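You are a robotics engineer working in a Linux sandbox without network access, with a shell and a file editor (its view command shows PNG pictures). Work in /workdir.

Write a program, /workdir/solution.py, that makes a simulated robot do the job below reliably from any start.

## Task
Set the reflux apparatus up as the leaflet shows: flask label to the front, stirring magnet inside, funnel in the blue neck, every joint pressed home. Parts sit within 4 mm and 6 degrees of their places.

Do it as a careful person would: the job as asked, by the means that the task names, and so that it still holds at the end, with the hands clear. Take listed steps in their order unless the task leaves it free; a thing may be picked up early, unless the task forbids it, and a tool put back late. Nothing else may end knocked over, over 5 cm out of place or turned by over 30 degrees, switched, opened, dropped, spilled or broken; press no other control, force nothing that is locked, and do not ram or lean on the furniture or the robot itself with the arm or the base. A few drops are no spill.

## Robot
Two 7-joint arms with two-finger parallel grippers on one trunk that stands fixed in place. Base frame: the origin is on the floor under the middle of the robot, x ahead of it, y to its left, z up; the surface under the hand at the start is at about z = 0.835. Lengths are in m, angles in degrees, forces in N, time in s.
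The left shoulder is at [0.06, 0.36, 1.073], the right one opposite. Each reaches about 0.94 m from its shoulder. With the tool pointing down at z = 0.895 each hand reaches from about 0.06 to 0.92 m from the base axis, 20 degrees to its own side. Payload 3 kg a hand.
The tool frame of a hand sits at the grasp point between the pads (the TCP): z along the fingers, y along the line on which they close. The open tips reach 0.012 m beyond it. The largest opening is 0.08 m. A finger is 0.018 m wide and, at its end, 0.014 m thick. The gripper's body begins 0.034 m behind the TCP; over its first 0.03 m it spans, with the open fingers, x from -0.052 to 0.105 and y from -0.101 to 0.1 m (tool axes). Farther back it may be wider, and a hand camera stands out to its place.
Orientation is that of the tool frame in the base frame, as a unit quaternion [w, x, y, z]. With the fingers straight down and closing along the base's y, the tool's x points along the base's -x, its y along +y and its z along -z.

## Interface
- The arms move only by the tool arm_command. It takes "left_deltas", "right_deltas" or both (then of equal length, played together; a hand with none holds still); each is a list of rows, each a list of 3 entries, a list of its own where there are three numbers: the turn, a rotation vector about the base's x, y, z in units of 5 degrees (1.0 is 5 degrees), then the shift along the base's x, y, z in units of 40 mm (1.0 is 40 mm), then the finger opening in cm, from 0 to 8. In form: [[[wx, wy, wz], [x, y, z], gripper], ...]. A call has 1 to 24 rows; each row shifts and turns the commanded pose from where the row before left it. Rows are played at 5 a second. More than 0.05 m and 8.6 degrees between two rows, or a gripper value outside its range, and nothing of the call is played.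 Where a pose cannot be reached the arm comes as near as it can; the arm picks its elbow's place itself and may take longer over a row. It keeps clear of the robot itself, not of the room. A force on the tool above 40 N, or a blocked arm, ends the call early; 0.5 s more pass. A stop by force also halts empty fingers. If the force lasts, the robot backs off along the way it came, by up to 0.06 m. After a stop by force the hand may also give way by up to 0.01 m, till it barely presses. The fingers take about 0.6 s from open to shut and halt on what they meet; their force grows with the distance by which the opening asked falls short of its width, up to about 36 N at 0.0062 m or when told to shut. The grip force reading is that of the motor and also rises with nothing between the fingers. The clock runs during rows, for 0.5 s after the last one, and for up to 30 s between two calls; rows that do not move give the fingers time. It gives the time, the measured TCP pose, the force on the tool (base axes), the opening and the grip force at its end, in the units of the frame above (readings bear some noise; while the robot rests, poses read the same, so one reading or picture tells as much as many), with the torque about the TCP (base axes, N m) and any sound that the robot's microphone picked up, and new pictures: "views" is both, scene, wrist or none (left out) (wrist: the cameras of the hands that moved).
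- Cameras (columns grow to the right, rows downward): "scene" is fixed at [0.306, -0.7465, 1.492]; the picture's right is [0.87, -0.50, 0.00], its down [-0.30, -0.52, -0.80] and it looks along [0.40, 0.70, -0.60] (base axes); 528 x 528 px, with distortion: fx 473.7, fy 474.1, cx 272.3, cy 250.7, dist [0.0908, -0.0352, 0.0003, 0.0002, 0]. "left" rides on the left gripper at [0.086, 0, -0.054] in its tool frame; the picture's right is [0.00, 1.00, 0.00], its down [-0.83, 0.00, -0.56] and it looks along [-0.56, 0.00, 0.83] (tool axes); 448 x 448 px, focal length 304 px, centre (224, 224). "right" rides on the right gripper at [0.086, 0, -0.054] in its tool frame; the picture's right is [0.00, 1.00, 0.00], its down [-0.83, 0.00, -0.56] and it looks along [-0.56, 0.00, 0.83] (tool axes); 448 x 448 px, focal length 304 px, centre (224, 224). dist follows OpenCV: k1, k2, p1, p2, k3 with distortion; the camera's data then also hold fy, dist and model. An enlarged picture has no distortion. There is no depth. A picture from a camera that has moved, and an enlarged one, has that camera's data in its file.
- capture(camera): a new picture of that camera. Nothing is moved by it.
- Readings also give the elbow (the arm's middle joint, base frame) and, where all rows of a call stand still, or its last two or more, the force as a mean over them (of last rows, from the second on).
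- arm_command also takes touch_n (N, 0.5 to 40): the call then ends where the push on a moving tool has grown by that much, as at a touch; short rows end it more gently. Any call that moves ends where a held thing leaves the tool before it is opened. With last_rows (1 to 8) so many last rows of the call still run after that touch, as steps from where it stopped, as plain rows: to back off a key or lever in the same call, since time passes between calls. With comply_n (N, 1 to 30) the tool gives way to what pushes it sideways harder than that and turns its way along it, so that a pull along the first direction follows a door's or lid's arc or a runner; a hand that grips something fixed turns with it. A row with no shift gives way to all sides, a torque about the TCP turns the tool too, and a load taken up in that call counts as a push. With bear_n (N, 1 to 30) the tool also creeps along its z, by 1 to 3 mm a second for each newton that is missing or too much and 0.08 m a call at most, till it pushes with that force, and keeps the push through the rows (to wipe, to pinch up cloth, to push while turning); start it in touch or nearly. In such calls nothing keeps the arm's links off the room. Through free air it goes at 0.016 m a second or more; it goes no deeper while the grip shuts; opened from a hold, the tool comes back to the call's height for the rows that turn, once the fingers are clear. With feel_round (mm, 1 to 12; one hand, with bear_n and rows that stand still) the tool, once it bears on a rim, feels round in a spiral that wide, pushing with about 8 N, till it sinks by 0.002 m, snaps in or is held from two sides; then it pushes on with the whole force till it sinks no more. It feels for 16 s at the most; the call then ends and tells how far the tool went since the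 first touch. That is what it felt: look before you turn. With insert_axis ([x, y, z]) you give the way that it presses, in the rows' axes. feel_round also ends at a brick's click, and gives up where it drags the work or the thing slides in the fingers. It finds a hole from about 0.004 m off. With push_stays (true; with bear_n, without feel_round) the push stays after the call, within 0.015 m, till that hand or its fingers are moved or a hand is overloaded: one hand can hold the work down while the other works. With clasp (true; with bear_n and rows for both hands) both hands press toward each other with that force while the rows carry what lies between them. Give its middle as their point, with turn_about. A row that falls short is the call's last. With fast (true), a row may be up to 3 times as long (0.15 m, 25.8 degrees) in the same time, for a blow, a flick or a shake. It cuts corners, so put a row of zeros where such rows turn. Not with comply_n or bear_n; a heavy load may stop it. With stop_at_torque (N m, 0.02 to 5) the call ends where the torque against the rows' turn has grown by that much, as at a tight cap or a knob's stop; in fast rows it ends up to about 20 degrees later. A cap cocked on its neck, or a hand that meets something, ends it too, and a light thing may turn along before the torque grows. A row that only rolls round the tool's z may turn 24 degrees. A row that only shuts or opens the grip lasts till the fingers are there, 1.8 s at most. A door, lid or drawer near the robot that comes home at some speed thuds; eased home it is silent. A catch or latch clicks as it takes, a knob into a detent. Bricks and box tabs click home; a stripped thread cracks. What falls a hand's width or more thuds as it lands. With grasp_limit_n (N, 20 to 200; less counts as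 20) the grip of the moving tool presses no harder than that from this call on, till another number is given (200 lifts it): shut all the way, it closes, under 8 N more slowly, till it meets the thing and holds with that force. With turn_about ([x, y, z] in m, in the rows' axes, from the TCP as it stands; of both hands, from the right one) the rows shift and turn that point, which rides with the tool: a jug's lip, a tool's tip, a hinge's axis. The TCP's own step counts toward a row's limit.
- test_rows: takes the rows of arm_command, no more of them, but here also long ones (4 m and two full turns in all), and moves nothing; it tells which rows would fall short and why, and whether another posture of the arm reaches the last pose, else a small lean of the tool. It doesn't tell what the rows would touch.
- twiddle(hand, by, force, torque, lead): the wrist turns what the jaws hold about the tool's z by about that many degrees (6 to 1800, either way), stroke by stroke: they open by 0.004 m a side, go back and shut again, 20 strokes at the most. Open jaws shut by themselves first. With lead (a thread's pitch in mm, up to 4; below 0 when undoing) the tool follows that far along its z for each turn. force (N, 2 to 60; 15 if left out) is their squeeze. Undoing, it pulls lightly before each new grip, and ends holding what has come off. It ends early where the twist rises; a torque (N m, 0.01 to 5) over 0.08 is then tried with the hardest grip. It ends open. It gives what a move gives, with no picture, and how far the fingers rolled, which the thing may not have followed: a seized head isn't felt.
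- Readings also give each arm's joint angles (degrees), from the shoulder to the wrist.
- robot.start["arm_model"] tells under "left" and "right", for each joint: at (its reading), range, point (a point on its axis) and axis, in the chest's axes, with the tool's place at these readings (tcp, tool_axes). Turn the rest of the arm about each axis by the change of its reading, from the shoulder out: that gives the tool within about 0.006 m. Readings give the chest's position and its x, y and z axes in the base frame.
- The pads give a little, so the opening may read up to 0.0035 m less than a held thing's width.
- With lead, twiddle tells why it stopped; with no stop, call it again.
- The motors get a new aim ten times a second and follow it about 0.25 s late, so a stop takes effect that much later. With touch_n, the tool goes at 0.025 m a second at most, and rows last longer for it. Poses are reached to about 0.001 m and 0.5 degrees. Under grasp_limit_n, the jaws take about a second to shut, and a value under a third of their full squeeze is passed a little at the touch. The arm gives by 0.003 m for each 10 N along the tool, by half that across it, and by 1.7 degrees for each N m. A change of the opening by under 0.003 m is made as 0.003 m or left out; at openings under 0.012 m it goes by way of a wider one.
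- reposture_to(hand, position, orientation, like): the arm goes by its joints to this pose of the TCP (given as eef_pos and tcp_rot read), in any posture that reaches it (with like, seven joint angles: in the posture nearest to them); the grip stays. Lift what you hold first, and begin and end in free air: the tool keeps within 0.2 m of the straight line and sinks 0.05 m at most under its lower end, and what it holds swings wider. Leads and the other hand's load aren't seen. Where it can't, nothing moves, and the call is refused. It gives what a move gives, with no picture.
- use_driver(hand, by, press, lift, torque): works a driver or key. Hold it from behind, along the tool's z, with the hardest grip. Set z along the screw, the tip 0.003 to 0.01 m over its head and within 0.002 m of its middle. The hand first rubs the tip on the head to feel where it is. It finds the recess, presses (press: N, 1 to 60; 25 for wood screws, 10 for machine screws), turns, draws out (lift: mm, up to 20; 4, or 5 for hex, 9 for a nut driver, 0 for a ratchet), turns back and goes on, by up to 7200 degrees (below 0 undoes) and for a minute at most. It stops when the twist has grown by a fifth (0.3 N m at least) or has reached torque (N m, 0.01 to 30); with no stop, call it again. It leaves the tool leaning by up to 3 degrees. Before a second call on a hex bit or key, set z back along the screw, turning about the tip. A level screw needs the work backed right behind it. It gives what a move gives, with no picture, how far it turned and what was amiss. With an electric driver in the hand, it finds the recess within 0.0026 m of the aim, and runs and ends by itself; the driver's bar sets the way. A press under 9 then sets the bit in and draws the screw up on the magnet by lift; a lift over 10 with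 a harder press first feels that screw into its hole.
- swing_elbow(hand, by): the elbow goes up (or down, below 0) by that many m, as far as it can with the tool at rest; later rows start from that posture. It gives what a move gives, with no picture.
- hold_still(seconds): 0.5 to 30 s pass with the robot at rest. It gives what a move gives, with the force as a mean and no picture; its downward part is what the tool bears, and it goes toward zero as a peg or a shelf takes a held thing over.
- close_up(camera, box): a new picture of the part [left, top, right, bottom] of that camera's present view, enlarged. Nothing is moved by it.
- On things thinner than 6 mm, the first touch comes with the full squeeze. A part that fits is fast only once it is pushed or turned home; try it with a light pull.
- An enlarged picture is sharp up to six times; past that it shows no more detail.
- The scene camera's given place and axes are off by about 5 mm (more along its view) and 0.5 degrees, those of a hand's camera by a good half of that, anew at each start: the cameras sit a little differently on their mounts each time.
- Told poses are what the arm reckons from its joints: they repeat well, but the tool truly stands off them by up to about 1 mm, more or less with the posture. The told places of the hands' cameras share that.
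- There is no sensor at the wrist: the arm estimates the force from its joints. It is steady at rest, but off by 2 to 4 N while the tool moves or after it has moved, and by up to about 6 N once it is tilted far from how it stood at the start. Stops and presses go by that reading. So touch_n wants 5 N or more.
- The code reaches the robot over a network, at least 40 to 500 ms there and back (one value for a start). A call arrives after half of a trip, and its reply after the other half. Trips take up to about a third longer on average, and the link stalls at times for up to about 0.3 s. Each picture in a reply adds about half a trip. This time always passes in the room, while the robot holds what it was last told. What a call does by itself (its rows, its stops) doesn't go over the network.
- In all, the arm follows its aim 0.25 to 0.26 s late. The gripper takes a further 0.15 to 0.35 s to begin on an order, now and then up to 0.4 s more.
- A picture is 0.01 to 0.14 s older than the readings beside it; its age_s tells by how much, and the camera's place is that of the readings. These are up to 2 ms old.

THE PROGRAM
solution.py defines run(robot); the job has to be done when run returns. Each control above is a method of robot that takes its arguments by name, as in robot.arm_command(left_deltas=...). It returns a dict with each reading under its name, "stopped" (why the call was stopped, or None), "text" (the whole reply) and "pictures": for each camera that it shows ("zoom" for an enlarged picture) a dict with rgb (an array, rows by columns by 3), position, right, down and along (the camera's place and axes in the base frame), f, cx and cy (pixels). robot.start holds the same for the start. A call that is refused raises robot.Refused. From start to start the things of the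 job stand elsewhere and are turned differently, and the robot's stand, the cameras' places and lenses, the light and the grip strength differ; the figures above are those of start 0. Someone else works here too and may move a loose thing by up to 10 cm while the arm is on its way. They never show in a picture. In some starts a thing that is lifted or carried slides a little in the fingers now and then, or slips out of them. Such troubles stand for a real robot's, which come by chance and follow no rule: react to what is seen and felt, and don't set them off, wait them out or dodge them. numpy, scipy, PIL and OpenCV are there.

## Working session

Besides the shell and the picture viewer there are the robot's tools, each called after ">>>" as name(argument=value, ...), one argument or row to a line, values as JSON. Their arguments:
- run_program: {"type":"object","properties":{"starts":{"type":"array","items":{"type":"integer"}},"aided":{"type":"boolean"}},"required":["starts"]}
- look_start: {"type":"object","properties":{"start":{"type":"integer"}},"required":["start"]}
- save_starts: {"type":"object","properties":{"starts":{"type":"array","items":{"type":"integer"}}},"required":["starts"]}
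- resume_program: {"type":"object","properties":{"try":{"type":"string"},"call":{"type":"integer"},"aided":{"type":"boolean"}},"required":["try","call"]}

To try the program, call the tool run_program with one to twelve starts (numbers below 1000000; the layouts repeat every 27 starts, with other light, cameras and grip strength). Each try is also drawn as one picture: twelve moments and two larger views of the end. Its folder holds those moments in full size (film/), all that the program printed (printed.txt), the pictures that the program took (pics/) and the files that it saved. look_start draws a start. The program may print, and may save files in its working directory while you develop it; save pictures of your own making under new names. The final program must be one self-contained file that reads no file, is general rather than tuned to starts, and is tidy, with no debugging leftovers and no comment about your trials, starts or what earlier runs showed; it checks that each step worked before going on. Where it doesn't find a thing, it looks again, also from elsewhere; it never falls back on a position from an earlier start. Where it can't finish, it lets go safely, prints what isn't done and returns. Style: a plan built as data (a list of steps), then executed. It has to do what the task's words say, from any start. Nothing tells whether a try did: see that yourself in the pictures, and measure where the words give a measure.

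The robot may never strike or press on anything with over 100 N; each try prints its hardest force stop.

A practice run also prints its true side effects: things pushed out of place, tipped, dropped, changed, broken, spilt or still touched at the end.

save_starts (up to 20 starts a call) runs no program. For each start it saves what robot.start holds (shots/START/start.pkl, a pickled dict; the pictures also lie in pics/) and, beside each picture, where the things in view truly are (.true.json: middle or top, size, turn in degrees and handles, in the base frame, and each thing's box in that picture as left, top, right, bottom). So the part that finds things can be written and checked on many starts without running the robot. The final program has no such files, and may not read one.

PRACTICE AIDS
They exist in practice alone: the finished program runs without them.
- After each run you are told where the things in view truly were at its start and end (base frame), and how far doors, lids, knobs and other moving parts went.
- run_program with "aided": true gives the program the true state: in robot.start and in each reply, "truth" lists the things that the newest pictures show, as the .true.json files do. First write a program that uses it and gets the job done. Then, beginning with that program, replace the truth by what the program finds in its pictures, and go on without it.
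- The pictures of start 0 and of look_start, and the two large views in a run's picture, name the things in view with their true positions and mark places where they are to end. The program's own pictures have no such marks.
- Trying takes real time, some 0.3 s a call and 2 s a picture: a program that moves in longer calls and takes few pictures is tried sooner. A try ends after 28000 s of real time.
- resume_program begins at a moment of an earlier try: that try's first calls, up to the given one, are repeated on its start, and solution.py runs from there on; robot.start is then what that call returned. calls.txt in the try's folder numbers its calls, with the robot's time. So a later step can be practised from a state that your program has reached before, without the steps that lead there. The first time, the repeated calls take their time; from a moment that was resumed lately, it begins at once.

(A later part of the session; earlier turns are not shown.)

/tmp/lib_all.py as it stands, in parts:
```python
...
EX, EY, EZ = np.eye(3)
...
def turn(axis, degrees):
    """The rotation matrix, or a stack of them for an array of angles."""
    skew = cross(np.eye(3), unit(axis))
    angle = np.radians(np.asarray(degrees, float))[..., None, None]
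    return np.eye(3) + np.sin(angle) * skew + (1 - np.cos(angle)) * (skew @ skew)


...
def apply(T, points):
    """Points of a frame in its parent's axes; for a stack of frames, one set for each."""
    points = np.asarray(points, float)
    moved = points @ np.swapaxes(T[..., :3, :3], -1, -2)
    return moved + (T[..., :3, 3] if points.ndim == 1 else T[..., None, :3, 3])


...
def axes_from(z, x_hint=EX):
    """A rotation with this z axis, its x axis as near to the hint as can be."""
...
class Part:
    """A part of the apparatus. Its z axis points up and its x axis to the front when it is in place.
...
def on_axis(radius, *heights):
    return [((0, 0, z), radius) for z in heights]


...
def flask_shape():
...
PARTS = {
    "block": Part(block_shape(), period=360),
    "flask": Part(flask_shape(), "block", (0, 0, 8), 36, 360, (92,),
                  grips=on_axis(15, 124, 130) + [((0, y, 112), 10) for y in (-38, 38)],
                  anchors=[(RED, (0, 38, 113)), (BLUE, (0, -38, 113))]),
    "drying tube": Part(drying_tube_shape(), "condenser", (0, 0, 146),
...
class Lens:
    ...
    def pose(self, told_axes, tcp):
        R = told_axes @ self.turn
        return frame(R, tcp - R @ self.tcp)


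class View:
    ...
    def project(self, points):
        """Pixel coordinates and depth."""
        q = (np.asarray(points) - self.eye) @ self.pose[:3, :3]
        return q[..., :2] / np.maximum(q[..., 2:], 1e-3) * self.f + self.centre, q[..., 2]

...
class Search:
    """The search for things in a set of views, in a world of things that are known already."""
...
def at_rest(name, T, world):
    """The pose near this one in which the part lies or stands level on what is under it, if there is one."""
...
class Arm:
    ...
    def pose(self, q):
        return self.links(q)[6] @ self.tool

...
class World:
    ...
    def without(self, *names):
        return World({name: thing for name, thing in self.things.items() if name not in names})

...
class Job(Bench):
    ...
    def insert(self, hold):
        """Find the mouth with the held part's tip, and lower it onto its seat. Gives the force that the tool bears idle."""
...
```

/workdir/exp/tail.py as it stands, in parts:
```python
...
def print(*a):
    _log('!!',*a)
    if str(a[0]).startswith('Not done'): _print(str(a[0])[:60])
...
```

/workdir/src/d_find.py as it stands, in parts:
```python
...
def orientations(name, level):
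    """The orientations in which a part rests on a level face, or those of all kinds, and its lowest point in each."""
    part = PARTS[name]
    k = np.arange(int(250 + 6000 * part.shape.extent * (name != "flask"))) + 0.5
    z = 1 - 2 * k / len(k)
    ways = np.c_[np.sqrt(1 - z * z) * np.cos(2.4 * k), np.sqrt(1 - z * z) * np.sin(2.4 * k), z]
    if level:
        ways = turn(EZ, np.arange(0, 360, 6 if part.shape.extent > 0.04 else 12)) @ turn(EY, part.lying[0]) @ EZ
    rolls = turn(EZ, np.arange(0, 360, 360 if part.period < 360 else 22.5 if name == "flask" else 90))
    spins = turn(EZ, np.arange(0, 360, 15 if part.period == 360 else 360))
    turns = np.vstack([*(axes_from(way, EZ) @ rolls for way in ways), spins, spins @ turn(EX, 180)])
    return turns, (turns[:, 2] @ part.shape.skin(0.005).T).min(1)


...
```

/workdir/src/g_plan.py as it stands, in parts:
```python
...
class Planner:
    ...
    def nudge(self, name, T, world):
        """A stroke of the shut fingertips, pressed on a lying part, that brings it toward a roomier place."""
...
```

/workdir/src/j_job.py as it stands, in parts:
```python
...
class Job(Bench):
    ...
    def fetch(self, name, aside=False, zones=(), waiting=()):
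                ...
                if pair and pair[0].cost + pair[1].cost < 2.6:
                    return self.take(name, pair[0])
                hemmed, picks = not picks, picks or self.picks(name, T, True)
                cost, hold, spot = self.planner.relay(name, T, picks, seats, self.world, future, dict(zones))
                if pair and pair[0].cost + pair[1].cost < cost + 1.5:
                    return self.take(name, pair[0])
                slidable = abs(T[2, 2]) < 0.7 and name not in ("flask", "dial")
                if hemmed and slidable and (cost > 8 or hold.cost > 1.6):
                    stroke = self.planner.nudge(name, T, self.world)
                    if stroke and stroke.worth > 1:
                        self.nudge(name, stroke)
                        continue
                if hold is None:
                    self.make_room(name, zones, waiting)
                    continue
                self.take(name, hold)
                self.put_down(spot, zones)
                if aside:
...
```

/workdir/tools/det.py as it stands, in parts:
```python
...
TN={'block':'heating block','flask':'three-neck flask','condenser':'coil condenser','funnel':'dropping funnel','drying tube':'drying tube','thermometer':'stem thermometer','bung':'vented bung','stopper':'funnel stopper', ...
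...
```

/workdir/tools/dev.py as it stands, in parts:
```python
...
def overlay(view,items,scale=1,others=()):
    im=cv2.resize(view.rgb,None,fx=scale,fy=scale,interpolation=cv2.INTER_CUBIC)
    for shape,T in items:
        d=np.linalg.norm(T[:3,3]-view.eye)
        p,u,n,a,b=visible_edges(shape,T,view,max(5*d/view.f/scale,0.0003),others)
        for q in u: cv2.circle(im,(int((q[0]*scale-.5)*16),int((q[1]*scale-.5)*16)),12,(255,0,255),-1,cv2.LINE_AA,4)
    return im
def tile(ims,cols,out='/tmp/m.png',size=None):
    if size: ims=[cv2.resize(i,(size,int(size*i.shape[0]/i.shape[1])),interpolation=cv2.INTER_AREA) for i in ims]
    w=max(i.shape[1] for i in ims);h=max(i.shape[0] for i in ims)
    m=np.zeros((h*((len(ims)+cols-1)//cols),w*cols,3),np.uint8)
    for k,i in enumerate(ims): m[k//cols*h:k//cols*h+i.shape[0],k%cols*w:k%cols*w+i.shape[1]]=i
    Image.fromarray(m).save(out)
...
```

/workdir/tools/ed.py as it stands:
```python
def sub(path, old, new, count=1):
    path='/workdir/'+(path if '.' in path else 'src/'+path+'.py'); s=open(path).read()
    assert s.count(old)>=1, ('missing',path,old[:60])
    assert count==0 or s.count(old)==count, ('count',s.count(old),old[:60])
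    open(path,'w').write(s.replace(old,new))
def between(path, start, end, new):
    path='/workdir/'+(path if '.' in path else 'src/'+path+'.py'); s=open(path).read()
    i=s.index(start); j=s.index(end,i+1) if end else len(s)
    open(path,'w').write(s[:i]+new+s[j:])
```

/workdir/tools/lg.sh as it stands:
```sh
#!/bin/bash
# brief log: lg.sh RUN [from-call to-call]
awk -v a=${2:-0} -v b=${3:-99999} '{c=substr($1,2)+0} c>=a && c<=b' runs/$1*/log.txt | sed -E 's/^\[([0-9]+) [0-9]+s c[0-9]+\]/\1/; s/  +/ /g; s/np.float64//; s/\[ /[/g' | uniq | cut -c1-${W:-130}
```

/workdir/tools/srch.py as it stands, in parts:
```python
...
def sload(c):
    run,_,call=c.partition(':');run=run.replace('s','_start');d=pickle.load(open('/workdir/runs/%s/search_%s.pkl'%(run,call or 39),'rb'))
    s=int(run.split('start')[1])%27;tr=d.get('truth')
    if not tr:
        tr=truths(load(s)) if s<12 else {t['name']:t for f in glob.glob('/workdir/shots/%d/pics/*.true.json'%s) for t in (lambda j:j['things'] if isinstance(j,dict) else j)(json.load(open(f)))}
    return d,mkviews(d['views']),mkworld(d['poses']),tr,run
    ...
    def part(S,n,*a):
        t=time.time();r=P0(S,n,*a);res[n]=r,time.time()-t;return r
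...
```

```bash
cd /workdir && sed -n '/^class Part/,/^def block_shape/p' src/b_parts.py; sed -n '/^def flask_shape/,/^def [a-m]/p' src/b_parts.py; sed -n '/^PARTS = /,/^}/p' src/b_parts.py; sed -n '1,/^class Planner/p' src/g_plan.py
```

```text
class Part:
    """A part of the apparatus. Its z axis points up and its x axis to the front when it is in place.

    host, seat: the part that takes it and its origin there; dip: how far it goes in;
    period: the turn after which it looks the same (0 for round); lying: the tilts of its axis on the counter;
    grips: (point, radius) of the round places to take it by; spare: more such places, good only for moving it;
    anchors: (material, points) to search from; spurs: adds to a shape what sticks out and shows the part's turn;
    pointer: a point just over that.
    """

    def __init__(self, body, host=None, seat=(0, 0, 0), dip=21, period=0, lying=(90,), grips=(), spare=(), anchors=(),
                 spurs=None, pointer=None):
        self.body, self.host, self.period, self.lying = body, host, period, lying
        self.shape, self.spurs = (spurs(copy.deepcopy(body)), spurs(Shape())) if spurs else (body, None)
        self.pointer = pointer and np.multiply(pointer, MM)
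        self.seat, self.dip = frame(p=np.multiply(seat, MM)), dip * MM
        self.grips, self.spare = ([(np.multiply(point, MM), radius * MM) for point, radius in places]
                                  for places in (grips, spare))
        self.anchors = [(material, np.reshape(points, (-1, 3)) * MM) for material, points in anchors]


def on_axis(radius, *heights):
    return [((0, 0, z), radius) for z in heights]


def small_cone(material):
    return 0, 21, 5.8, 7.0, material


def with_socket(shape, top, base=(0, 0)):
    return shape.ring((*base, top), 7.3, GLASS, WHITE)


def block_shape():
def flask_shape():
    arc = np.radians(np.linspace(-56.8, 73, 12))
    z, r = 43.5 + 52 * np.sin(arc), 52 * np.cos(arc)
    shape = Shape().lathe([(z[k], z[k + 1], r[k], r[k + 1], GLASS) for k in range(11)])
    shape.lathe([(93, 106, 15, 15, GLASS), (106, 135.5, 15, 15, WHITE)]).ring((0, 0, 135.5), 13.0, GLASS, WHITE)
    for y, band in ((-38, BLUE), (38, RED)):
        shape.lathe([(70, 98.5, 9.9, 9.9, GLASS), (98.5, 105.7, 9.9, 9.9, WHITE), (105.7, 119.7, 10.1, 10.1, band),
                     (119.7, 122.7, 9.9, 9.9, WHITE)], (0, y, 0))
        with_socket(shape, 122.7, (0, y))
    return shape


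def necks_shape():
    shape = Shape().lathe([(93, 135.5, 15, 15, GLASS)])
    return shape.lathe([(80, 123, 10, 10, GLASS)], (0, 38, 0)).lathe([(80, 123, 10, 10, GLASS)], (0, -38, 0))


def funnel_shape():
PARTS = {
    "block": Part(block_shape(), period=360),
    "flask": Part(flask_shape(), "block", (0, 0, 8), 36, 360, (92,),
                  grips=on_axis(15, 124, 130) + [((0, y, 112), 10) for y in (-38, 38)],
                  anchors=[(RED, (0, 38, 113)), (BLUE, (0, -38, 113))]),
    "drying tube": Part(drying_tube_shape(), "condenser", (0, 0, 146),
                        grips=on_axis(12, 48) + on_axis(10, 81), spare=on_axis(6.4, 9), anchors=[(ORANGE, along(47))]),
    "thermometer": Part(thermometer_shape(), "sleeve", (0, 0, -109.6), 128, 60, (92,),
                        grips=on_axis(3.2, 153, 161), spare=on_axis(3.2, 45, 75, 105),
                        anchors=[(YELLOW, along(*range(44, 170, 10)))]),
    "bung": Part(bung_shape(), "drying tube", (0, 0, 70), lying=(77, 90),
                 grips=on_axis(10.5, 28, 31.5, 35), spare=on_axis(6.4, 9), anchors=[(GREEN, along(26))]),
    "stopper": Part(stopper_shape(), "funnel", (0, 0, 118), period=45, lying=(73, 90),
                    grips=on_axis(11.6, 28, 31.5, 35), spare=on_axis(6.4, 9), anchors=[(BLUE, along(26))]),
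    "sleeve": Part(sleeve_shape(), "adaptor", (0, 0, 39), 8, grips=on_axis(10.2, 10, 13.5), anchors=[(RED, along(9))]),
    "condenser": Part(condenser_shape(), "flask", (0, 0, 109), 26.5, 360,
                      grips=on_axis(14.9, 77, 92, 107) + on_axis(10, 157), spare=on_axis(11.1, 13),
                      anchors=[(GLASS, along(*range(10, 160, 12)))], spurs=with_nipples, pointer=(-27, 0, 63)),
    "funnel": Part(funnel_shape(), "flask", (0, -38, 101.3), period=360,
                   grips=on_axis(15, 75, 95) + on_axis(10, 129), spare=on_axis(6.4, 9),
                   anchors=[(GLASS, along(*range(58, 135, 10))), (BLUE, (16, 0, 38.5))], spurs=with_tap, pointer=(16, 0, 42)),
    "adaptor": Part(adaptor_shape(), "flask", (0, 38, 101.3),
                    grips=on_axis(10.3, 31.5, 35), spare=on_axis(6.4, 9), anchors=[(WHITE, along(20, 29))]),
    "dial": Part(dial_shape(), "block", (57.9, 52.2, 4), 33, lying=(92, 80.5),
                 grips=on_axis(16, 88.5, 91), spare=on_axis(2, 14, 32, 50, 68), anchors=[(STEEL, along(*range(16, 92, 8)))]),
    "magnet": Part(magnet_shape(), "flask", (0, 0, 148), 0, grips=on_axis(5, 0), anchors=[(WHITE, along(0))]),
}


# ---------------------------------------------------------------- planning

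SLIM, WIDE = 8 * MM, 20 * MM
HOVER = 0.07
RIM_OPENING = 0.045
TRUNK = {"trunk": (Shape().box((-200, -200, 0), (200, 200, 1600), NOTHING), np.eye(4))}

# One way to hold a part at a pose. key is the same for grasps that the part's symmetry makes alike;
# away leads from the tool's pose to where the open hand comes from, and rise to where the part is free.
Hold = collections.namedtuple("Hold", "cost hand key grasp width opening tool q away rise")
Grasps = collections.namedtuple("Grasps", "frames widths costs keys")
Stroke = collections.namedtuple("Stroke", "worth hand tools q")


def round_grasps(name, grips, pitches):
    """For each grasp across a part's axis: the tool's frame at a point of the part, that point, the width and a cost.

    A thin stem may also be pinched askew; it turns as the pads close.
    """
    for (point, radius), pitch, flip, skew in itertools.product(grips, pitches, (0, 180), (0, 20, -20, 40, -40)):
        lever = norm(point - PARTS[name].shape.middle) * (name != "thermometer")
        if (pitch or not flip) and (skew == 0 or radius < 3 * MM):
            yield (frame(turn(EX, skew) @ turn(EY, pitch) @ DOWN @ turn(EZ, flip)), point,
                   2 * radius + 28 * MM * np.tan(np.radians(abs(skew))),
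                   2.0 * lever + 0.3 * (np.hypot(*point[:2]) > 0) + 0.002 * pitch + 0.01 * abs(skew))


def end_grasps(name):
    """The same for the grasps from end to end of a short part, and of the dial's head by its faces."""
    part = PARTS[name]
    low, high = (82 * MM, 94 * MM) if name == "dial" else np.array(part.shape.bounds)[:, 2]
    for flip, aside, pitch in itertools.product((90, -90), (0, 3.5, -3.5, 6, -6), part.lying) if high - low < 0.06 else ():
        offset = frame(p=np.multiply((aside, 0, -12 * (name == "dial")), MM))
        yield (frame(turn(EY, pitch) @ DOWN @ turn(EZ, flip)) @ offset, (low + high) / 2 * EZ,
               high - low + 0.25 * abs(90 - pitch) * MM, 0.5 + 0.06 * abs(aside))


@functools.cache
def grasps_of(name, spare=False):
    """The tool frames, in a part's own axes, in which the pads hold it and nothing else of the hand touches it.

    The spare ones are for moving a part that is hard to get at; it cannot be put in its place with them.
    """
    part, rows, rolls = PARTS[name], [], np.arange(0.0, 360, 7.5 if spare else 15)
    if spare:
        kinds = [*round_grasps(name, part.grips, (120, 135)), *round_grasps(name, part.spare, range(50, 151, 20)),
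                 *end_grasps(name)]
    else:
        kinds = round_grasps(name, part.grips, range(60, 121, 15) if name == "magnet" else range(0, 106, 15))
    for kind, ((tool, point, width, cost), depth) in enumerate(itertools.product(kinds, (0, 3.5, 6.5))):
        if depth == 0 or (depth < 6 or not spare) and (width < 0.028 or name == "dial"):
            rows += [(frame(turn(EZ, roll), point) @ backed(tool, PAD + depth * MM), width,
                      cost + (0.04 if width > 0.008 else 0.1) * depth, (spare, kind, roll if part.period == 360 else 0))
                     for roll in rolls]
    frames, widths, costs, keys = zip(*rows)
    frames, widths, costs = np.array(frames), np.array(widths), np.array(costs)
    fits = np.flatnonzero(World().plus(name, np.eye(4)).hand_gap(frames, widths + 3 * MM, MM) > 0.4 * MM)
    return Grasps(frames[fits], widths[fits], costs[fits], [keys[k] for k in fits])


def squeezed(grasp):
    """The grasp that comes about when the closing pads have turned the part's axis into their plane."""
    closing = grasp[:3, 1]
    if abs(closing[2]) > 0.9:
        return grasp
    level = unit(closing * (1, 1, 0))
    R = turn(cross(closing, level) + 1e-12, angle_between(closing, level))
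    return turned_about(grasp, R, apply(grasp, 1.5 * PAD * EZ))


def upright_roll(name, T):
    """A pose of a part that may be held at any roll, rolled so that its x axis points upward."""
    return T if PARTS[name].period == 360 else frame(axes_from(T[:3, 2], EZ), T[:3, 3])


def resting_turns(name, T):
    """The orientations, but for their heading, in which a part that is at a pose may be left on the counter.

    A small one that stands on its head may be left aslant, to roll onto its side.
    """
    lying = axes_from(turn(EY, max(PARTS[name].lying)) @ EZ, EZ)
    aslant = bool(T[2, 2] < -0.7) and name in ("stopper", "adaptor")
    roll = angle_about(T[:3, 2], axes_from(T[:3, 2], EZ)[:, 0], T[:3, 0])
    if name in ("funnel", "condenser"):
        rolls = [np.sign(roll) * np.clip(abs(roll), 75, 105)] if abs(T[2, 2]) < 0.35 else [90, -90]
    else:
        rolls = [{"stopper": 22.5, "flask": roll}.get(name, 0)]
    return np.array([*(lying @ turn(EZ, rolls)), *[np.eye(3)] * (name in ("flask", "sleeve")),
                     *[turn(EY, 25) @ lying] * aslant])


def carried(name, before, after):
    """The least motion that takes a part from one pose to another that looks the same as the second."""
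    if PARTS[name].period == 360:
        return after @ inverse(before)
    middle = PARTS[name].shape.middle * EZ
    R = turn(cross(before[:3, 2], after[:3, 2]) + 1e-12, angle_between(before[:3, 2], after[:3, 2]))
    return frame(R, apply(after, middle) - R @ apply(before, middle))


def corners(tools):
    """Of a series of poses, the first, the last and those at which the way changes."""
    steps = inverse(tools[:-1]) @ tools[1:]
    return tools[np.r_[True, abs(steps[1:] - steps[:-1]).max((1, 2)) > 0.005, True]]


def chosen(grasps, keys):
    picked = [k for k, key in enumerate(grasps.keys) if key in keys]
    return Grasps(*(column[picked] for column in grasps[:3]), [grasps.keys[k] for k in picked])


def only(grasp, width):
    return Grasps(grasp[None], np.array([width]), np.zeros(1), [None])


def as_held(name, grasp, width):
    """A grasp that the hand has; all round the part's axis, unless the part has a front."""
    frames = frame(turn(EZ, np.arange(0, 360, 360 if PARTS[name].period == 360 else 10))) @ grasp
    return Grasps(frames, np.full(len(frames), width), np.zeros(len(frames)), [None] * len(frames))


def cheapest_first(holds, surcharges):
    return sorted((hold._replace(cost=hold.cost + extra) for hold, extra in zip(holds, surcharges)), key=lambda hold: hold.cost)


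def unlike(holds, angle):
    """Holds without those that are turned by less than an angle from an earlier one."""
    kept = []
    for hold in holds:
        if all(separation(hold.tool, other.tool)[1] > angle for other in kept):
            kept.append(hold)
    return kept


def centred(hold):
    """Whether a push by this hold goes along the part's axis."""
    return np.hypot(*hold.grasp[:2, 3]) < 0.02


def best_pair(first, second):
    """The cheapest two holds, one of each list, that are the same grasp of the same hand."""
    best = {(hold.hand, hold.key): hold for hold in reversed(second)}
    pairs = [(hold, best[hold.hand, hold.key]) for hold in first if (hold.hand, hold.key) in best]
    return min(pairs, key=lambda pair: pair[0].cost + pair[1].cost, default=None)


class Planner:
```

```bash
cd /workdir && sed -n '/    def climb/,/    def upright/p' src/d_find.py; W=170 tools/lg.sh 038_start61 150 700 | grep -v " gw \| refit " | cut -c1-150 | head -90
```

```text
    def climb(self, part, T, level):
        """Random search round a pose; a level one only slides and turns on what it lies on."""
        shape = part.shape
        for shift in (5 * MM, 3 * MM, 1.5 * MM):
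            spins = self.rng.standard_normal((160, 3)) * min(0.35, 1.5 * shift / shape.extent) * (not level, not level, 1)
            moves = self.rng.standard_normal((160, 3)) * shift * ((1, 1, 0.1) if level else 0.7)
            R = Rotation.from_rotvec(spins).as_matrix() @ T[:3, :3]
            if part.period == 360 and shape.extent < 0.095:
                R[::2] = R[::2] @ turn(EZ, self.rng.uniform(0, 360, 80))
            pivot = shape.middle * EZ
            poses = frame(R, apply(T, pivot) + moves - R @ pivot)
            poses[0] = T
            score = self.score(shape, poses)
            T = poses[score.argmax()]
        return T, score.max()

    def best_of(self, shape, poses, place):
        """Of many rough poses at a place, the best one with its score, in a list that may be empty."""
        core, materials = spine(shape)
        centres = apply(poses, core)
        kept = np.flatnonzero(centres[..., 2].min(1) > TABLE)
        if len(kept) == 0 or not self.near(place):
            return []
        rough = sum(tints.at(centres[kept], materials) for tints in self.near(place)[:8]).sum(1)
        poses = poses[kept[np.argsort(-rough)[:300]]]
        score = self.score(shape, poses)
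        return [(poses[score.argmax()], score.max())]

    def shifts(self, name, T):
        """The same for a part that has been moved along the counter from a pose."""
        shape = PARTS[name].shape
        places = grid(-0.13, 0.13, -0.13, 0.13, 0.003 + shape.extent / 30)
        drops = {0, round(TABLE - apply(T, shape.skin(0.005))[:, 2].min(), 2)}
        poses = np.vstack([frame(p=np.c_[places, np.full(len(places), drop)]) @ T for drop in drops])
        return self.best_of(shape, poses, apply(T, shape.middle))

    def guesses(self, name, level, last):
        """Rough poses of a part, level ones or any, with their scores, the best first; last: the pose near which to search."""
        part, room = PARTS[name], self.world.pose("racks")[:3, 3]
        found, region = ([], None) if last is None else (self.shifts(name, last), apply(last, part.shape.middle))
        turns, feet = orientations(name, level)
        asides = np.c_[grid(-5, 6, -5, 6, 5), np.zeros(9)] * MM if level else np.zeros((1, 3))
        for material, points in part.anchors:
            for anchor in self.anchors(material, 6 if material in HUES else 24, region):
                poses = frame(turns[:, None], anchor - points @ np.swapaxes(turns, 1, 2))
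                drops = level * (poses[..., 2, 3] + feet[:, None] - room[2] - ground_height(anchor - room))
                poses = shifted(poses, -drops[..., None] * EZ)[abs(drops) < 0.015]
                found += self.best_of(part.shape, shifted(poses[:, None], asides).reshape(-1, 4, 4), anchor)
        return distinct(part, [self.climb(part, T, level) for T, _ in distinct(part, found, 6 * MM)[:6]], 5 * MM)

    def part(self, name, last=None):
        """The best fit of a part, with its merit. Unless a level pose is sure, all others are tried too."""
        part, best, witnesses = PARTS[name], (Fit(np.eye(4)), 0.0), []
        for level in (True, False):
            guesses = self.guesses(name, level, last)
            for T in [T for T, score in guesses[:4] if score > guesses[0][1] - 0.2]:
                views = [t.view for t in self.near(apply(T, part.shape.middle), 10)[:7]]
                for start in variants(name, T):
                    fit = fit_part(name, start, views, self.world, 3 * MM)
                    if (rest := at_rest(name, fit.pose, self.world)) is not None:
                        rested = fit_resting(name, rest, views, self.world, 1.5 * MM)
                        fit = better(rested, [fit], 0.2 if name == "magnet" else 0.04)
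                    colours = self.score(part.shape, fit.pose[None])[0]
                    merit = 0.5 * (fit.quality + colours) * ramp(colours, 0, 0.12) - self.world.misfit(name, fit.pose)
                    if merit > best[1]:
                        best, witnesses = (fit, merit), views
            if best[1] > 0.64:
                break
        if witnesses:
            return best_roll(name, best[0], witnesses, self.world,
                             lambda start: refit(name, start, witnesses, self.world, 1.5 * MM)), best[1]
        return best

    def upright(self, shape, points, materials, places, yaws):
166 search flask 14 q0.50 m0.35 [804.4 145. 888.6] [-0.13 -0.98 0.13] -4 err[-17 -9 12]
187 search flask 3 q0.48 m0.23 [822.1 149.9 882.8] [0.55 -0.83 -0.11] 41 err[1 -4 6]
201 search flask 6 q0.39 m0.27 [807.2 146.8 886.8] [-0.06 -1. 0.08] -1 err[-14 -7 10]
201 goal [675.5 49.8 835.6] ['funnel']
201 take funnel right tilt6 cost0.78 key(False, 125, (75.0)) open40
222 held funnel q0.62 tip [-0.2 -0.1 0.8] 0.5d w19.0 err[0 0 0]
222 put_down funnel [810.5 -290.7 850.6]
242 search funnel 3 q0.82 m0.71 [812.5 -360.5 850.3] [0. -1. -0.] 0 err[0 0 0]
242 drag right 2.07 106.4mm 0.2d
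258 STEP flask into the block, label to the front
332 search flask 14 q0.47 m0.35 [819.8 148.9 885.4] [0.54 -0.84 -0.03] 35 err[-1 -5 8]
352 search flask 3 q0.45 m0.19 [821.8 149.5 883.7] [0.54 -0.84 0.01] 32 err[1 -4 7]
364 search flask 6 q0.44 m0.30 [821.2 149.5 884.9] [0.55 -0.84 -0.06] 37 err[0 -4 8]
364 take flask left tilt17 cost1.04 key(False, 179, (150.0)) open28
371 rolled flask q0.37>0.43 19.1d
373 rolled flask q0.48>0.62 11.3d
373 !! Trouble the flask has moved
375 take flask left tilt14 cost1.44 key(False, 177, (135.0)) open40
380 rolled flask q0.44>0.47 18.0d
383 rolled flask q0.44>0.49 17.1d
386 !! Trouble the fingers missed the flask
402 search flask 3 q0.42 m0.13 [822.2 149. 882.7] [0.56 -0.83 -0.04] 37 err[1 -5 6]
419 search flask 6 q0.42 m0.28 [820.6 149.6 886.1] [0.55 -0.83 -0.03] 36 err[0 -4 9]
419 take flask left tilt16 cost1.83 key(False, 176, (150.0)) open28
432 !! Trouble the fingers missed the flask
447 search flask 3 q0.49 m0.32 [820.9 149.9 885.4] [0.57 -0.82 -0.07] 40 err[0 -4 8]
447 take flask left tilt15 cost2.48 key(False, 179, (150.0)) open28
453 !! Replan the plan no longer fits
453 !! Hemmed the fingers cannot get at the dial
466 search dial 3 q0.78 m0.69 [953.8 199.2 845.2] [-0.04 0.98 0.17] -89 err[0 0 0]
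466 nudge flask left 1.85 3 10.0mm 15.0d
473 rolled flask q0.34>0.38 13.6d
475 STOP arm_command stopped in row 2 (TOUCH {'left': [-2.1, 1.3, -0.3]}
476 !! Trouble something is in the way at the flask
491 search flask 3 q0.71 m0.50 [813.3 176.5 877.2] [0.64 -0.63 -0.43] 137 err[1 0 0]
491 nudge flask left 1.87 4 0.0mm 45.0d
501 STOP arm_command stopped in row 2 (TOUCH {'left': [-0.9, -0.6, 1.0]}
502 !! Trouble something is in the way at the flask
517 search flask 3 q0.70 m0.51 [795.4 201.6 876.8] [0.68 -0.6 -0.43] 138 err[1 0 0]
517 nudge flask left 1.86 6 19.8mm 45.0d
527 STOP arm_command stopped in row 3 (on the tool passed its limit at 40 N (the readings are from after the stop) {'left': [-1.1, 0.1, 1.2]}
528 STOP arm_command stopped in row 2 (TOUCH {'left': [-0.9, -0.7, -0.2]}
529 !! Trouble something is in the way at the flask
542 search flask 3 q0.70 m0.51 [772.4 226.2 875.4] [0.91 0.05 -0.41] -177 err[1 0 -1]
542 nudge flask left 0.34 5 20.0mm 30.0d
551 STOP arm_command stopped in row 7 (TOUCH {'left': [1.0, 1.6, 0.8]}
552 !! Trouble something is in the way at the flask
552 !! Not done, because something is in the way at the flask: flask into the block, label to the front; dial thermometer into the block's well; stirr
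560 END real 2277s open 0 rss 288
```

```bash
cd /workdir && python3 - <<'E'
import sys; sys.path.insert(0,'tools')
from ed import *
sub('b_parts','''    "flask": Part(flask_shape(), "block", (0, 0, 8), 36, 360, (92,),
                  grips=on_axis(15, 124, 130) + [((0, y, 112), 10) for y in (-38, 38)],
''','''    "flask": Part(flask_shape(), "block", (0, 0, 8), 36, 360, (92, 115.5),
                  grips=on_axis(15, 124, 130) + [((0, y, 112), 10) for y in (-38, 38)], spare=on_axis(15, 133.5),
''')
sub('d_find','''        ways = turn(EZ, np.arange(0, 360, 6 if part.shape.extent > 0.04 else 12)) @ turn(EY, part.lying[0]) @ EZ
''','''        headings = turn(EZ, np.arange(0, 360, 6 if part.shape.extent > 0.04 else 12))
        ways = np.vstack([headings @ turn(EY, tilt) @ EZ for tilt in part.lying[:1 + (name == "flask")]])
''')
sub('g_plan','''    lying = axes_from(turn(EY, max(PARTS[name].lying)) @ EZ, EZ)
''','''    lying = axes_from(turn(EY, min(PARTS[name].lying, key=lambda tilt: abs(tilt - 90))) @ EZ, EZ)
''')
sub('j_job','''        stroke = self.planner.nudge(name, T, self.world)
        if near and''','''        stroke = None if name == "flask" else self.planner.nudge(name, T, self.world)
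        if near and''')
E
cat tools/srch.py; ls runs/038_start61/*.pkl | tr '\n' ' '; sed -n '/    def spots/,/    def viewpoints/p' src/g_plan.py
```

```text
# srch.py [-only name] RUN[:call] ... replay a search
__name__='x'
exec(open('/workdir/tools/det.py').read())
import json
def mkviews(L):
    V=[]
    for rgb,pose,f,c,tcp,told in L:
        v=View.__new__(View);v.rgb,v.pose,v.f,v.centre,v.tcp,v.told_axes,v.size=rgb,pose,f,c,tcp,told,rgb.shape[0]
        v.screens=[(hand_shape(80,False),frame(told@MOUNT[:3,:3].T,tcp))];V.append(v)
    return V
def mkworld(poses): return World({n:(PARTS[n].shape if n in PARTS else FURNITURE.get(n,LEAFLET),T) for n,T in poses.items()})
def sload(c):
    run,_,call=c.partition(':');run=run.replace('s','_start');d=pickle.load(open('/workdir/runs/%s/search_%s.pkl'%(run,call or 39),'rb'))
    s=int(run.split('start')[1])%27;tr=d.get('truth')
    if not tr:
        tr=truths(load(s)) if s<12 else {t['name']:t for f in glob.glob('/workdir/shots/%d/pics/*.true.json'%s) for t in (lambda j:j['things'] if isinstance(j,dict) else j)(json.load(open(f)))}
    return d,mkviews(d['views']),mkworld(d['poses']),tr,run
def terr(n,T,tr):
    t=tr.get(TN[n])
    if not t or 'centre' not in t: return 0,0
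    P=PARTS[n];sk=P.shape.middle*EZ if n=='flask' else P.shape.middle
    return np.linalg.norm(apply(T,sk)-t['centre'])*1e3,(abs(angle_between(T[:3,2],EZ)-t['tilt']) if n!='magnet' and 'tilt' in t else 0)
def replay(c):
    d,V,W,tr,run=sload(c);t0=time.time();out=c
    j=Bench.__new__(Bench);j.world,j.tower,j.lost,j.held=W,d['tower'],set(d['names']),None
    res={};P0,B0=Search.part,Search.block
    def part(S,n,*a):
        t=time.time();r=P0(S,n,*a);res[n]=r,time.time()-t;return r
    def block(S,last):
        t=time.time();r=B0(S,last);res['block']=r,time.time()-t;return r
    Search.part,Search.block=part,block
    j.search(d['names'],V,*d['args']);Search.part,Search.block=P0,B0
    for n,((f,m),t) in res.items():
        e,a=terr(n,f.pose,tr);bad=e>3.5 or a>6
        if bad or n in j.lost or m<.5 or '-v' in sys.argv: out+=' %s%s%s q%.2f m%.2f e%.0f/%.0fd;'%('!!'*int(bad),'?'*(n in j.lost),n[:4],f.quality,m,e,a)
    print(out,'%.0fs'%(time.time()-t0),flush=True)
    if ':' not in c: pickle.dump(dict(k=1,tower=['block'],poses={n:T for n,(s,T) in j.world.things.items()}),open('/workdir/runs/%s/world.pkl'%run,'wb'))
    return j,V,tr
if sys.argv[0].endswith('srch.py'):
    for c in sys.argv[1:]:
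        if c[0]!='-': replay(c)
runs/038_start61/ck_0.pkl runs/038_start61/ck_258.pkl runs/038_start61/ck_560.pkl runs/038_start61/ck_57.pkl runs/038_start61/rec.pkl runs/038_start61/search_166.pkl runs/038_start61/search_187.pkl runs/038_start61/search_201.pkl runs/038_start61/search_242.pkl runs/038_start61/search_332.pkl runs/038_start61/search_352.pkl runs/038_start61/search_364.pkl runs/038_start61/search_39.pkl runs/038_start61/search_402.pkl runs/038_start61/search_419.pkl runs/038_start61/search_447.pkl runs/038_start61/search_466.pkl runs/038_start61/search_491.pkl runs/038_start61/search_517.pkl runs/038_start61/search_542.pkl runs/038_start61/search_57.pkl runs/038_start61/search_84.pkl runs/038_start61/search_96.pkl runs/038_start61/sub_201.pkl runs/038_start61/sub_222.pkl runs/038_start61/sub_242.pkl runs/038_start61/sub_364.pkl runs/038_start61/sub_375.pkl runs/038_start61/sub_419.pkl runs/038_start61/sub_447.pkl runs/038_start61/sub_453.pkl runs/038_start61/sub_466.pkl runs/038_start61/sub_491.pkl runs/038_start61/sub_517.pkl runs/038_start61/sub_542.pkl runs/038_start61/sub_57.pkl runs/038_start61/sub_70.pkl     def spots(self, name, T, world, hands):
        """Poses in which to put a part down on the counter with room around it, the handiest first."""
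        part, room = PARTS[name], world.pose("racks")[:3, 3]
        turns = (turn(EZ, np.arange(0, 360, 30))[:, None] @ resting_turns(name, T)).reshape(-1, 3, 3)
        skin = part.shape.skin(0.008)
        heights = room[2] - (turns @ part.shape.skin(0.003).T)[:, 2].min(1)
        places = room[:2] + grid(-0.04, 0.33, -0.17, 0.7, 0.025)
        reach = np.min([norm(places - self.arms[hand].shoulder[:2]) for hand in hands], 0)
        others = world.without(name, "counter")
        free = others.clearance(np.c_[places, np.full(len(places), TABLE + 0.012)][:, None], cap=0.05) > 0.025
        places, reach = places[free & (reach < 0.87)], reach[free & (reach < 0.87)]
        origins = np.c_[-(turns @ (part.shape.middle * EZ))[:, :2], heights]
        poses = frame(turns, np.c_[places, np.zeros(len(places))][:, None] + origins).reshape(-1, 4, 4)
        points = apply(poses, skin[::1 + len(skin) // 120])
        gap = others.clearance(points, cap=0.06)
        inside = edge_gap(world, points).min(1)
        middles = apply(poses, part.shape.middle)
        cost = (ramp(gap, 0.06, 0.012) + ramp(inside, 0.06, 0.02) + 1.5 * ramp(reach, 0.68, 0.87).repeat(len(turns))
                + 0.1 * self.rng.random(len(poses)))
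        uses, picked = collections.Counter(), []
        for k in np.argsort(cost):
            if gap[k] > 0.012 and inside[k] > 0.02 and uses[k % len(turns)] < 6 and all(
                    norm(middles[k] - middles[j]) > 0.06 for j in picked if (j - k) % len(turns) == 0):
                uses[k % len(turns)] += 1
                picked.append(k)
        return [(poses[k], cost[k]) for k in picked]

    def relay(self, name, T, picks, seats, world, future, zones):
        """A hold and a spot to put the part down at, from where it can best go on to one of the seats in the future."""
        def alike(holds):
            return chosen(grasps_of(name, holds[0].key[0]), {hold.key for hold in holds})
        best, found = (np.inf, None, None), 0
        hands = {hold.hand for hold in picks}
        for pose, cost in self.spots(name, T, world.joined(zones), hands) if picks else ():
            if cost > best[0] or found >= 5:
                break
            first = best_pair(picks, self.holds(name, shifted(pose, 1.5 * MM * EZ), alike(picks), world, 0.05, hands))
            if first:
                second = seats and best_pair(self.picks(name, pose, future, alike(seats)), seats)
                found += bool(second)
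                cost += sum(hold.cost for hold in (*first, *(second or ())))
                if not second:
                    cost += 8 + min([12, *(hold.cost for hold in self.picks(name, pose, future))])
                best = min(best, (cost, first[0], pose), key=lambda option: option[0])
        return best

    def viewpoints(self, hand, points, world, screens, distances, elevations):
```

```bash
cd /workdir && W=170 tools/lg.sh 038_start61 39 166 | grep -i "flask\|!!" | cut -c1-150; cat > /tmp/s61.py <<'E'
import sys; sys.argv=['x']
exec(open('/workdir/tools/srch.py').read())
for c in (166,187,201,332,402,447,491,542):
    d,V,W,tr,run=sload('038s61:%d'%c);t=time.time()
    f,m=Search(V,W.without('flask')).part('flask',*d['args'])
    print(c,len(V),'q%.2f m%.2f'%(f.quality,m),(apply(f.pose,PARTS['flask'].shape.middle)*1e3).round(),f.pose[:3,2],'rest',at_rest('flask',f.pose,W) is not None,'%.0fs'%(time.time()-t),flush=True)
E
OMP_NUM_THREADS=1 python3 -W ignore /tmp/s61.py & OMP_NUM_THREADS=1 python3 -W ignore tools/dry.py -f 038_start61/sub_491.pkl 038_start61/sub_517.pkl 038_start61/sub_542.pkl | cut -c1-330; wait
```

```text
39 refit flask q0.55 0.3mm 3.5d err[1 -1 0]
39 refit flask q0.56 0.2mm 1.3d err[1 -1 0]
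39 refit flask q0.73 0.1mm 5.4d err[1 -1 0]
39 refit flask q0.73 0.1mm 5.3d err[2 -1 0]
39 refit flask q0.58 0.2mm 1.6d err[2 -1 0]
39 refit flask q0.52 0.2mm 0.8d err[2 -1 0]
39 search flask 14 q0.73 m0.51 [698.4 139.2 884.3] [0.9 -0.43 -0.04] 64 err[1 -1 0]
57 goal [675.5 49.8 835.6] ['flask', 'funnel']
57 take flask left tilt15 cost0.60 key(False, 168, (105.0)) open40
63 refit flask q0.59 1.5mm 0.7d err[2 -1 2]
63 refit flask q0.59 1.5mm 0.8d err[2 -1 2]
63 refit flask q0.33 0.7mm 0.5d err[3 -2 2]
63 refit flask q0.39 0.1mm 0.8d err[2 -1 2]
63 refit flask q0.59 0.1mm 5.7d err[2 -1 2]
63 refit flask q0.58 0.2mm 5.7d err[2 -1 2]
63 refit flask q0.44 0.7mm 0.4d err[3 -2 2]
63 refit flask q0.43 0.7mm 1.3d err[3 -2 2]
65 refit flask q0.62 0.6mm 0.1d err[2 -1 1]
65 refit flask q0.63 0.5mm 0.0d err[2 -1 1]
65 refit flask q0.36 0.2mm 0.3d err[2 -1 1]
65 refit flask q0.40 0.2mm 0.3d err[2 -1 1]
65 refit flask q0.62 0.1mm 5.9d err[2 -1 1]
65 refit flask q0.47 0.4mm 0.6d err[2 -1 2]
65 refit flask q0.45 0.6mm 1.0d err[3 -1 2]
67 refit flask q0.58 1.0mm 1.0d err[2 0 2]
67 refit flask q0.57 1.2mm 1.2d err[2 0 2]
67 refit flask q0.28 1.0mm 0.4d err[2 0 2]
67 refit flask q0.34 2.1mm 2.0d err[1 1 3]
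67 refit flask q0.40 0.6mm 0.2d err[2 0 2]
67 refit flask q0.39 0.8mm 0.2d err[2 0 2]
67 refit flask q0.36 1.0mm 0.4d err[2 0 3]
67 refit flask q0.35 0.8mm 0.9d err[2 0 2]
70 held flask q0.60 tip [-0.7 1.8 -0.6] 0.8d w19.7 err[0 1 0]
70 put_down flask [660.5 389.8 835.6]
71 !! Trouble the left arm was stopped on its way (stopped (left hand): the held thing left the tool; the commanded pose is now the measured one)
71 !! Trouble the flask has slipped out of the fingers
84 refit flask q0.37 0.4mm 0.6d err[-17 -6 9]
84 refit flask q0.38 0.3mm 0.7d err[-17 -6 9]
84 refit flask q0.38 0.3mm 0.8d err[-17 -6 9]
84 refit flask q0.36 0.1mm 0.1d err[-17 -6 9]
84 refit flask q0.34 0.3mm 0.5d err[-17 -6 9]
84 refit flask q0.32 0.5mm 0.7d err[-17 -6 9]
84 search flask 3 q0.37 m0.28 [804.1 148.3 886.4] [-0.21 -0.98 -0.03] -14 err[-17 -6 9]
96 refit flask q0.38 0.7mm 1.5d err[-17 -7 9]
96 refit flask q0.39 0.1mm 0.4d err[-18 -7 9]
96 refit flask q0.38 0.1mm 0.2d err[-17 -7 9]
96 refit flask q0.38 0.1mm 0.6d err[-17 -7 9]
96 refit flask q0.36 0.2mm 0.5d err[-18 -6 9]
96 refit flask q0.34 0.1mm 0.5d err[-17 -7 9]
96 search flask 6 q0.38 m0.28 [803.6 147.4 885.6] [-0.21 -0.98 -0.03] -14 err[-17 -7 9]
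166 refit flask q0.43 0.9mm 0.6d err[-16 -8 12]
166 refit flask q0.45 0.8mm 1.1d err[-16 -9 12]
166 refit flask q0.48 0.7mm 2.0d err[-16 -9 12]
166 refit flask q0.49 0.8mm 0.8d err[-16 -9 12]
166 refit flask q0.48 0.8mm 1.4d err[-16 -9 12]
166 refit flask q0.46 0.5mm 0.9d err[-16 -9 12]
166 search flask 14 q0.50 m0.35 [804.4 145. 888.6] [-0.13 -0.98 0.13] -4 err[-17 -9 12]
166 14 q0.47 m0.35 [803. 146. 891.] [-0.177 -0.958  0.225] rest False 17s
187 3 q0.48 m0.23 [822. 150. 883.] [ 0.548 -0.83  -0.106] rest False 7s
038_start61/sub_491.pkl FAIL at flask 15s | take ther l89/0.5 put !Hemmed the fingers cannot get at the flask !Hemmed the fingers cannot get at the flask !Hemmed the fingers cannot get at the flask
038_start61/sub_517.pkl FAIL at flask 12s | take ther l89/0.5 put !Hemmed the fingers cannot get at the flask !Hemmed the fingers cannot get at the flask !Hemmed the fingers cannot get at the flask
038_start61/sub_542.pkl FAIL at flask 10s | take ther l74/0.5 put !Hemmed the fingers cannot get at the flask !Hemmed the fingers cannot get at the flask !Hemmed the fingers cannot get at the flask
201 6 q0.42 m0.27 [828. 155. 885.] [ 0.785 -0.619 -0.034] rest True 17s
332 14 q0.48 m0.36 [820. 149. 884.] [ 0.561 -0.825 -0.068] rest False 14s
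402 3 q0.36 m0.18 [806. 146. 887.] [-0.072 -0.997  0.001] rest False 7s
447 3 q0.49 m0.32 [821. 150. 885.] [ 0.573 -0.817 -0.07 ] rest False 7s
491 3 q0.71 m0.50 [813. 176. 877.] [ 0.646 -0.631 -0.431] rest True 7s
542 3 q0.70 m0.51 [772. 226. 875.] [ 0.913  0.052 -0.406] rest False 6s
```

```bash
cd /workdir && cat > /tmp/s61.py <<'E'
import sys; sys.argv=['x']
exec(open('/workdir/tools/srch.py').read())
d,V,W,tr,run=sload('038s61:364')
print(d.keys(), {k:v for k,v in tr[TN['flask']].items() if k!='box'})
f,m=Search(V,W.without('flask')).part('flask',*d['args'])
c=apply(f.pose,PARTS['flask'].shape.middle);ims=[]
for v in V[:6]:
    u,dd=v.project(c[None]);u=u[0].astype(int);o=overlay(v,[(PARTS['flask'].shape,f.pose)],2)
    x,y=np.clip(u*2,200,696);ims.append(o[y-200:y+200,x-200:x+200])
tile(ims,3)
E
OMP_NUM_THREADS=1 python3 -W ignore /tmp/s61.py
```

```text
dict_keys(['names', 'args', 'poses', 'tower', 'views']) {'name': 'three-neck flask', 'centre': [0.697, 0.14, 0.884], 'size': [0.1, 0.1, 0.135], 'yaw': -25.0, 'tilt': 92, 'foot_top_z': [0.832, 0.937]}
```

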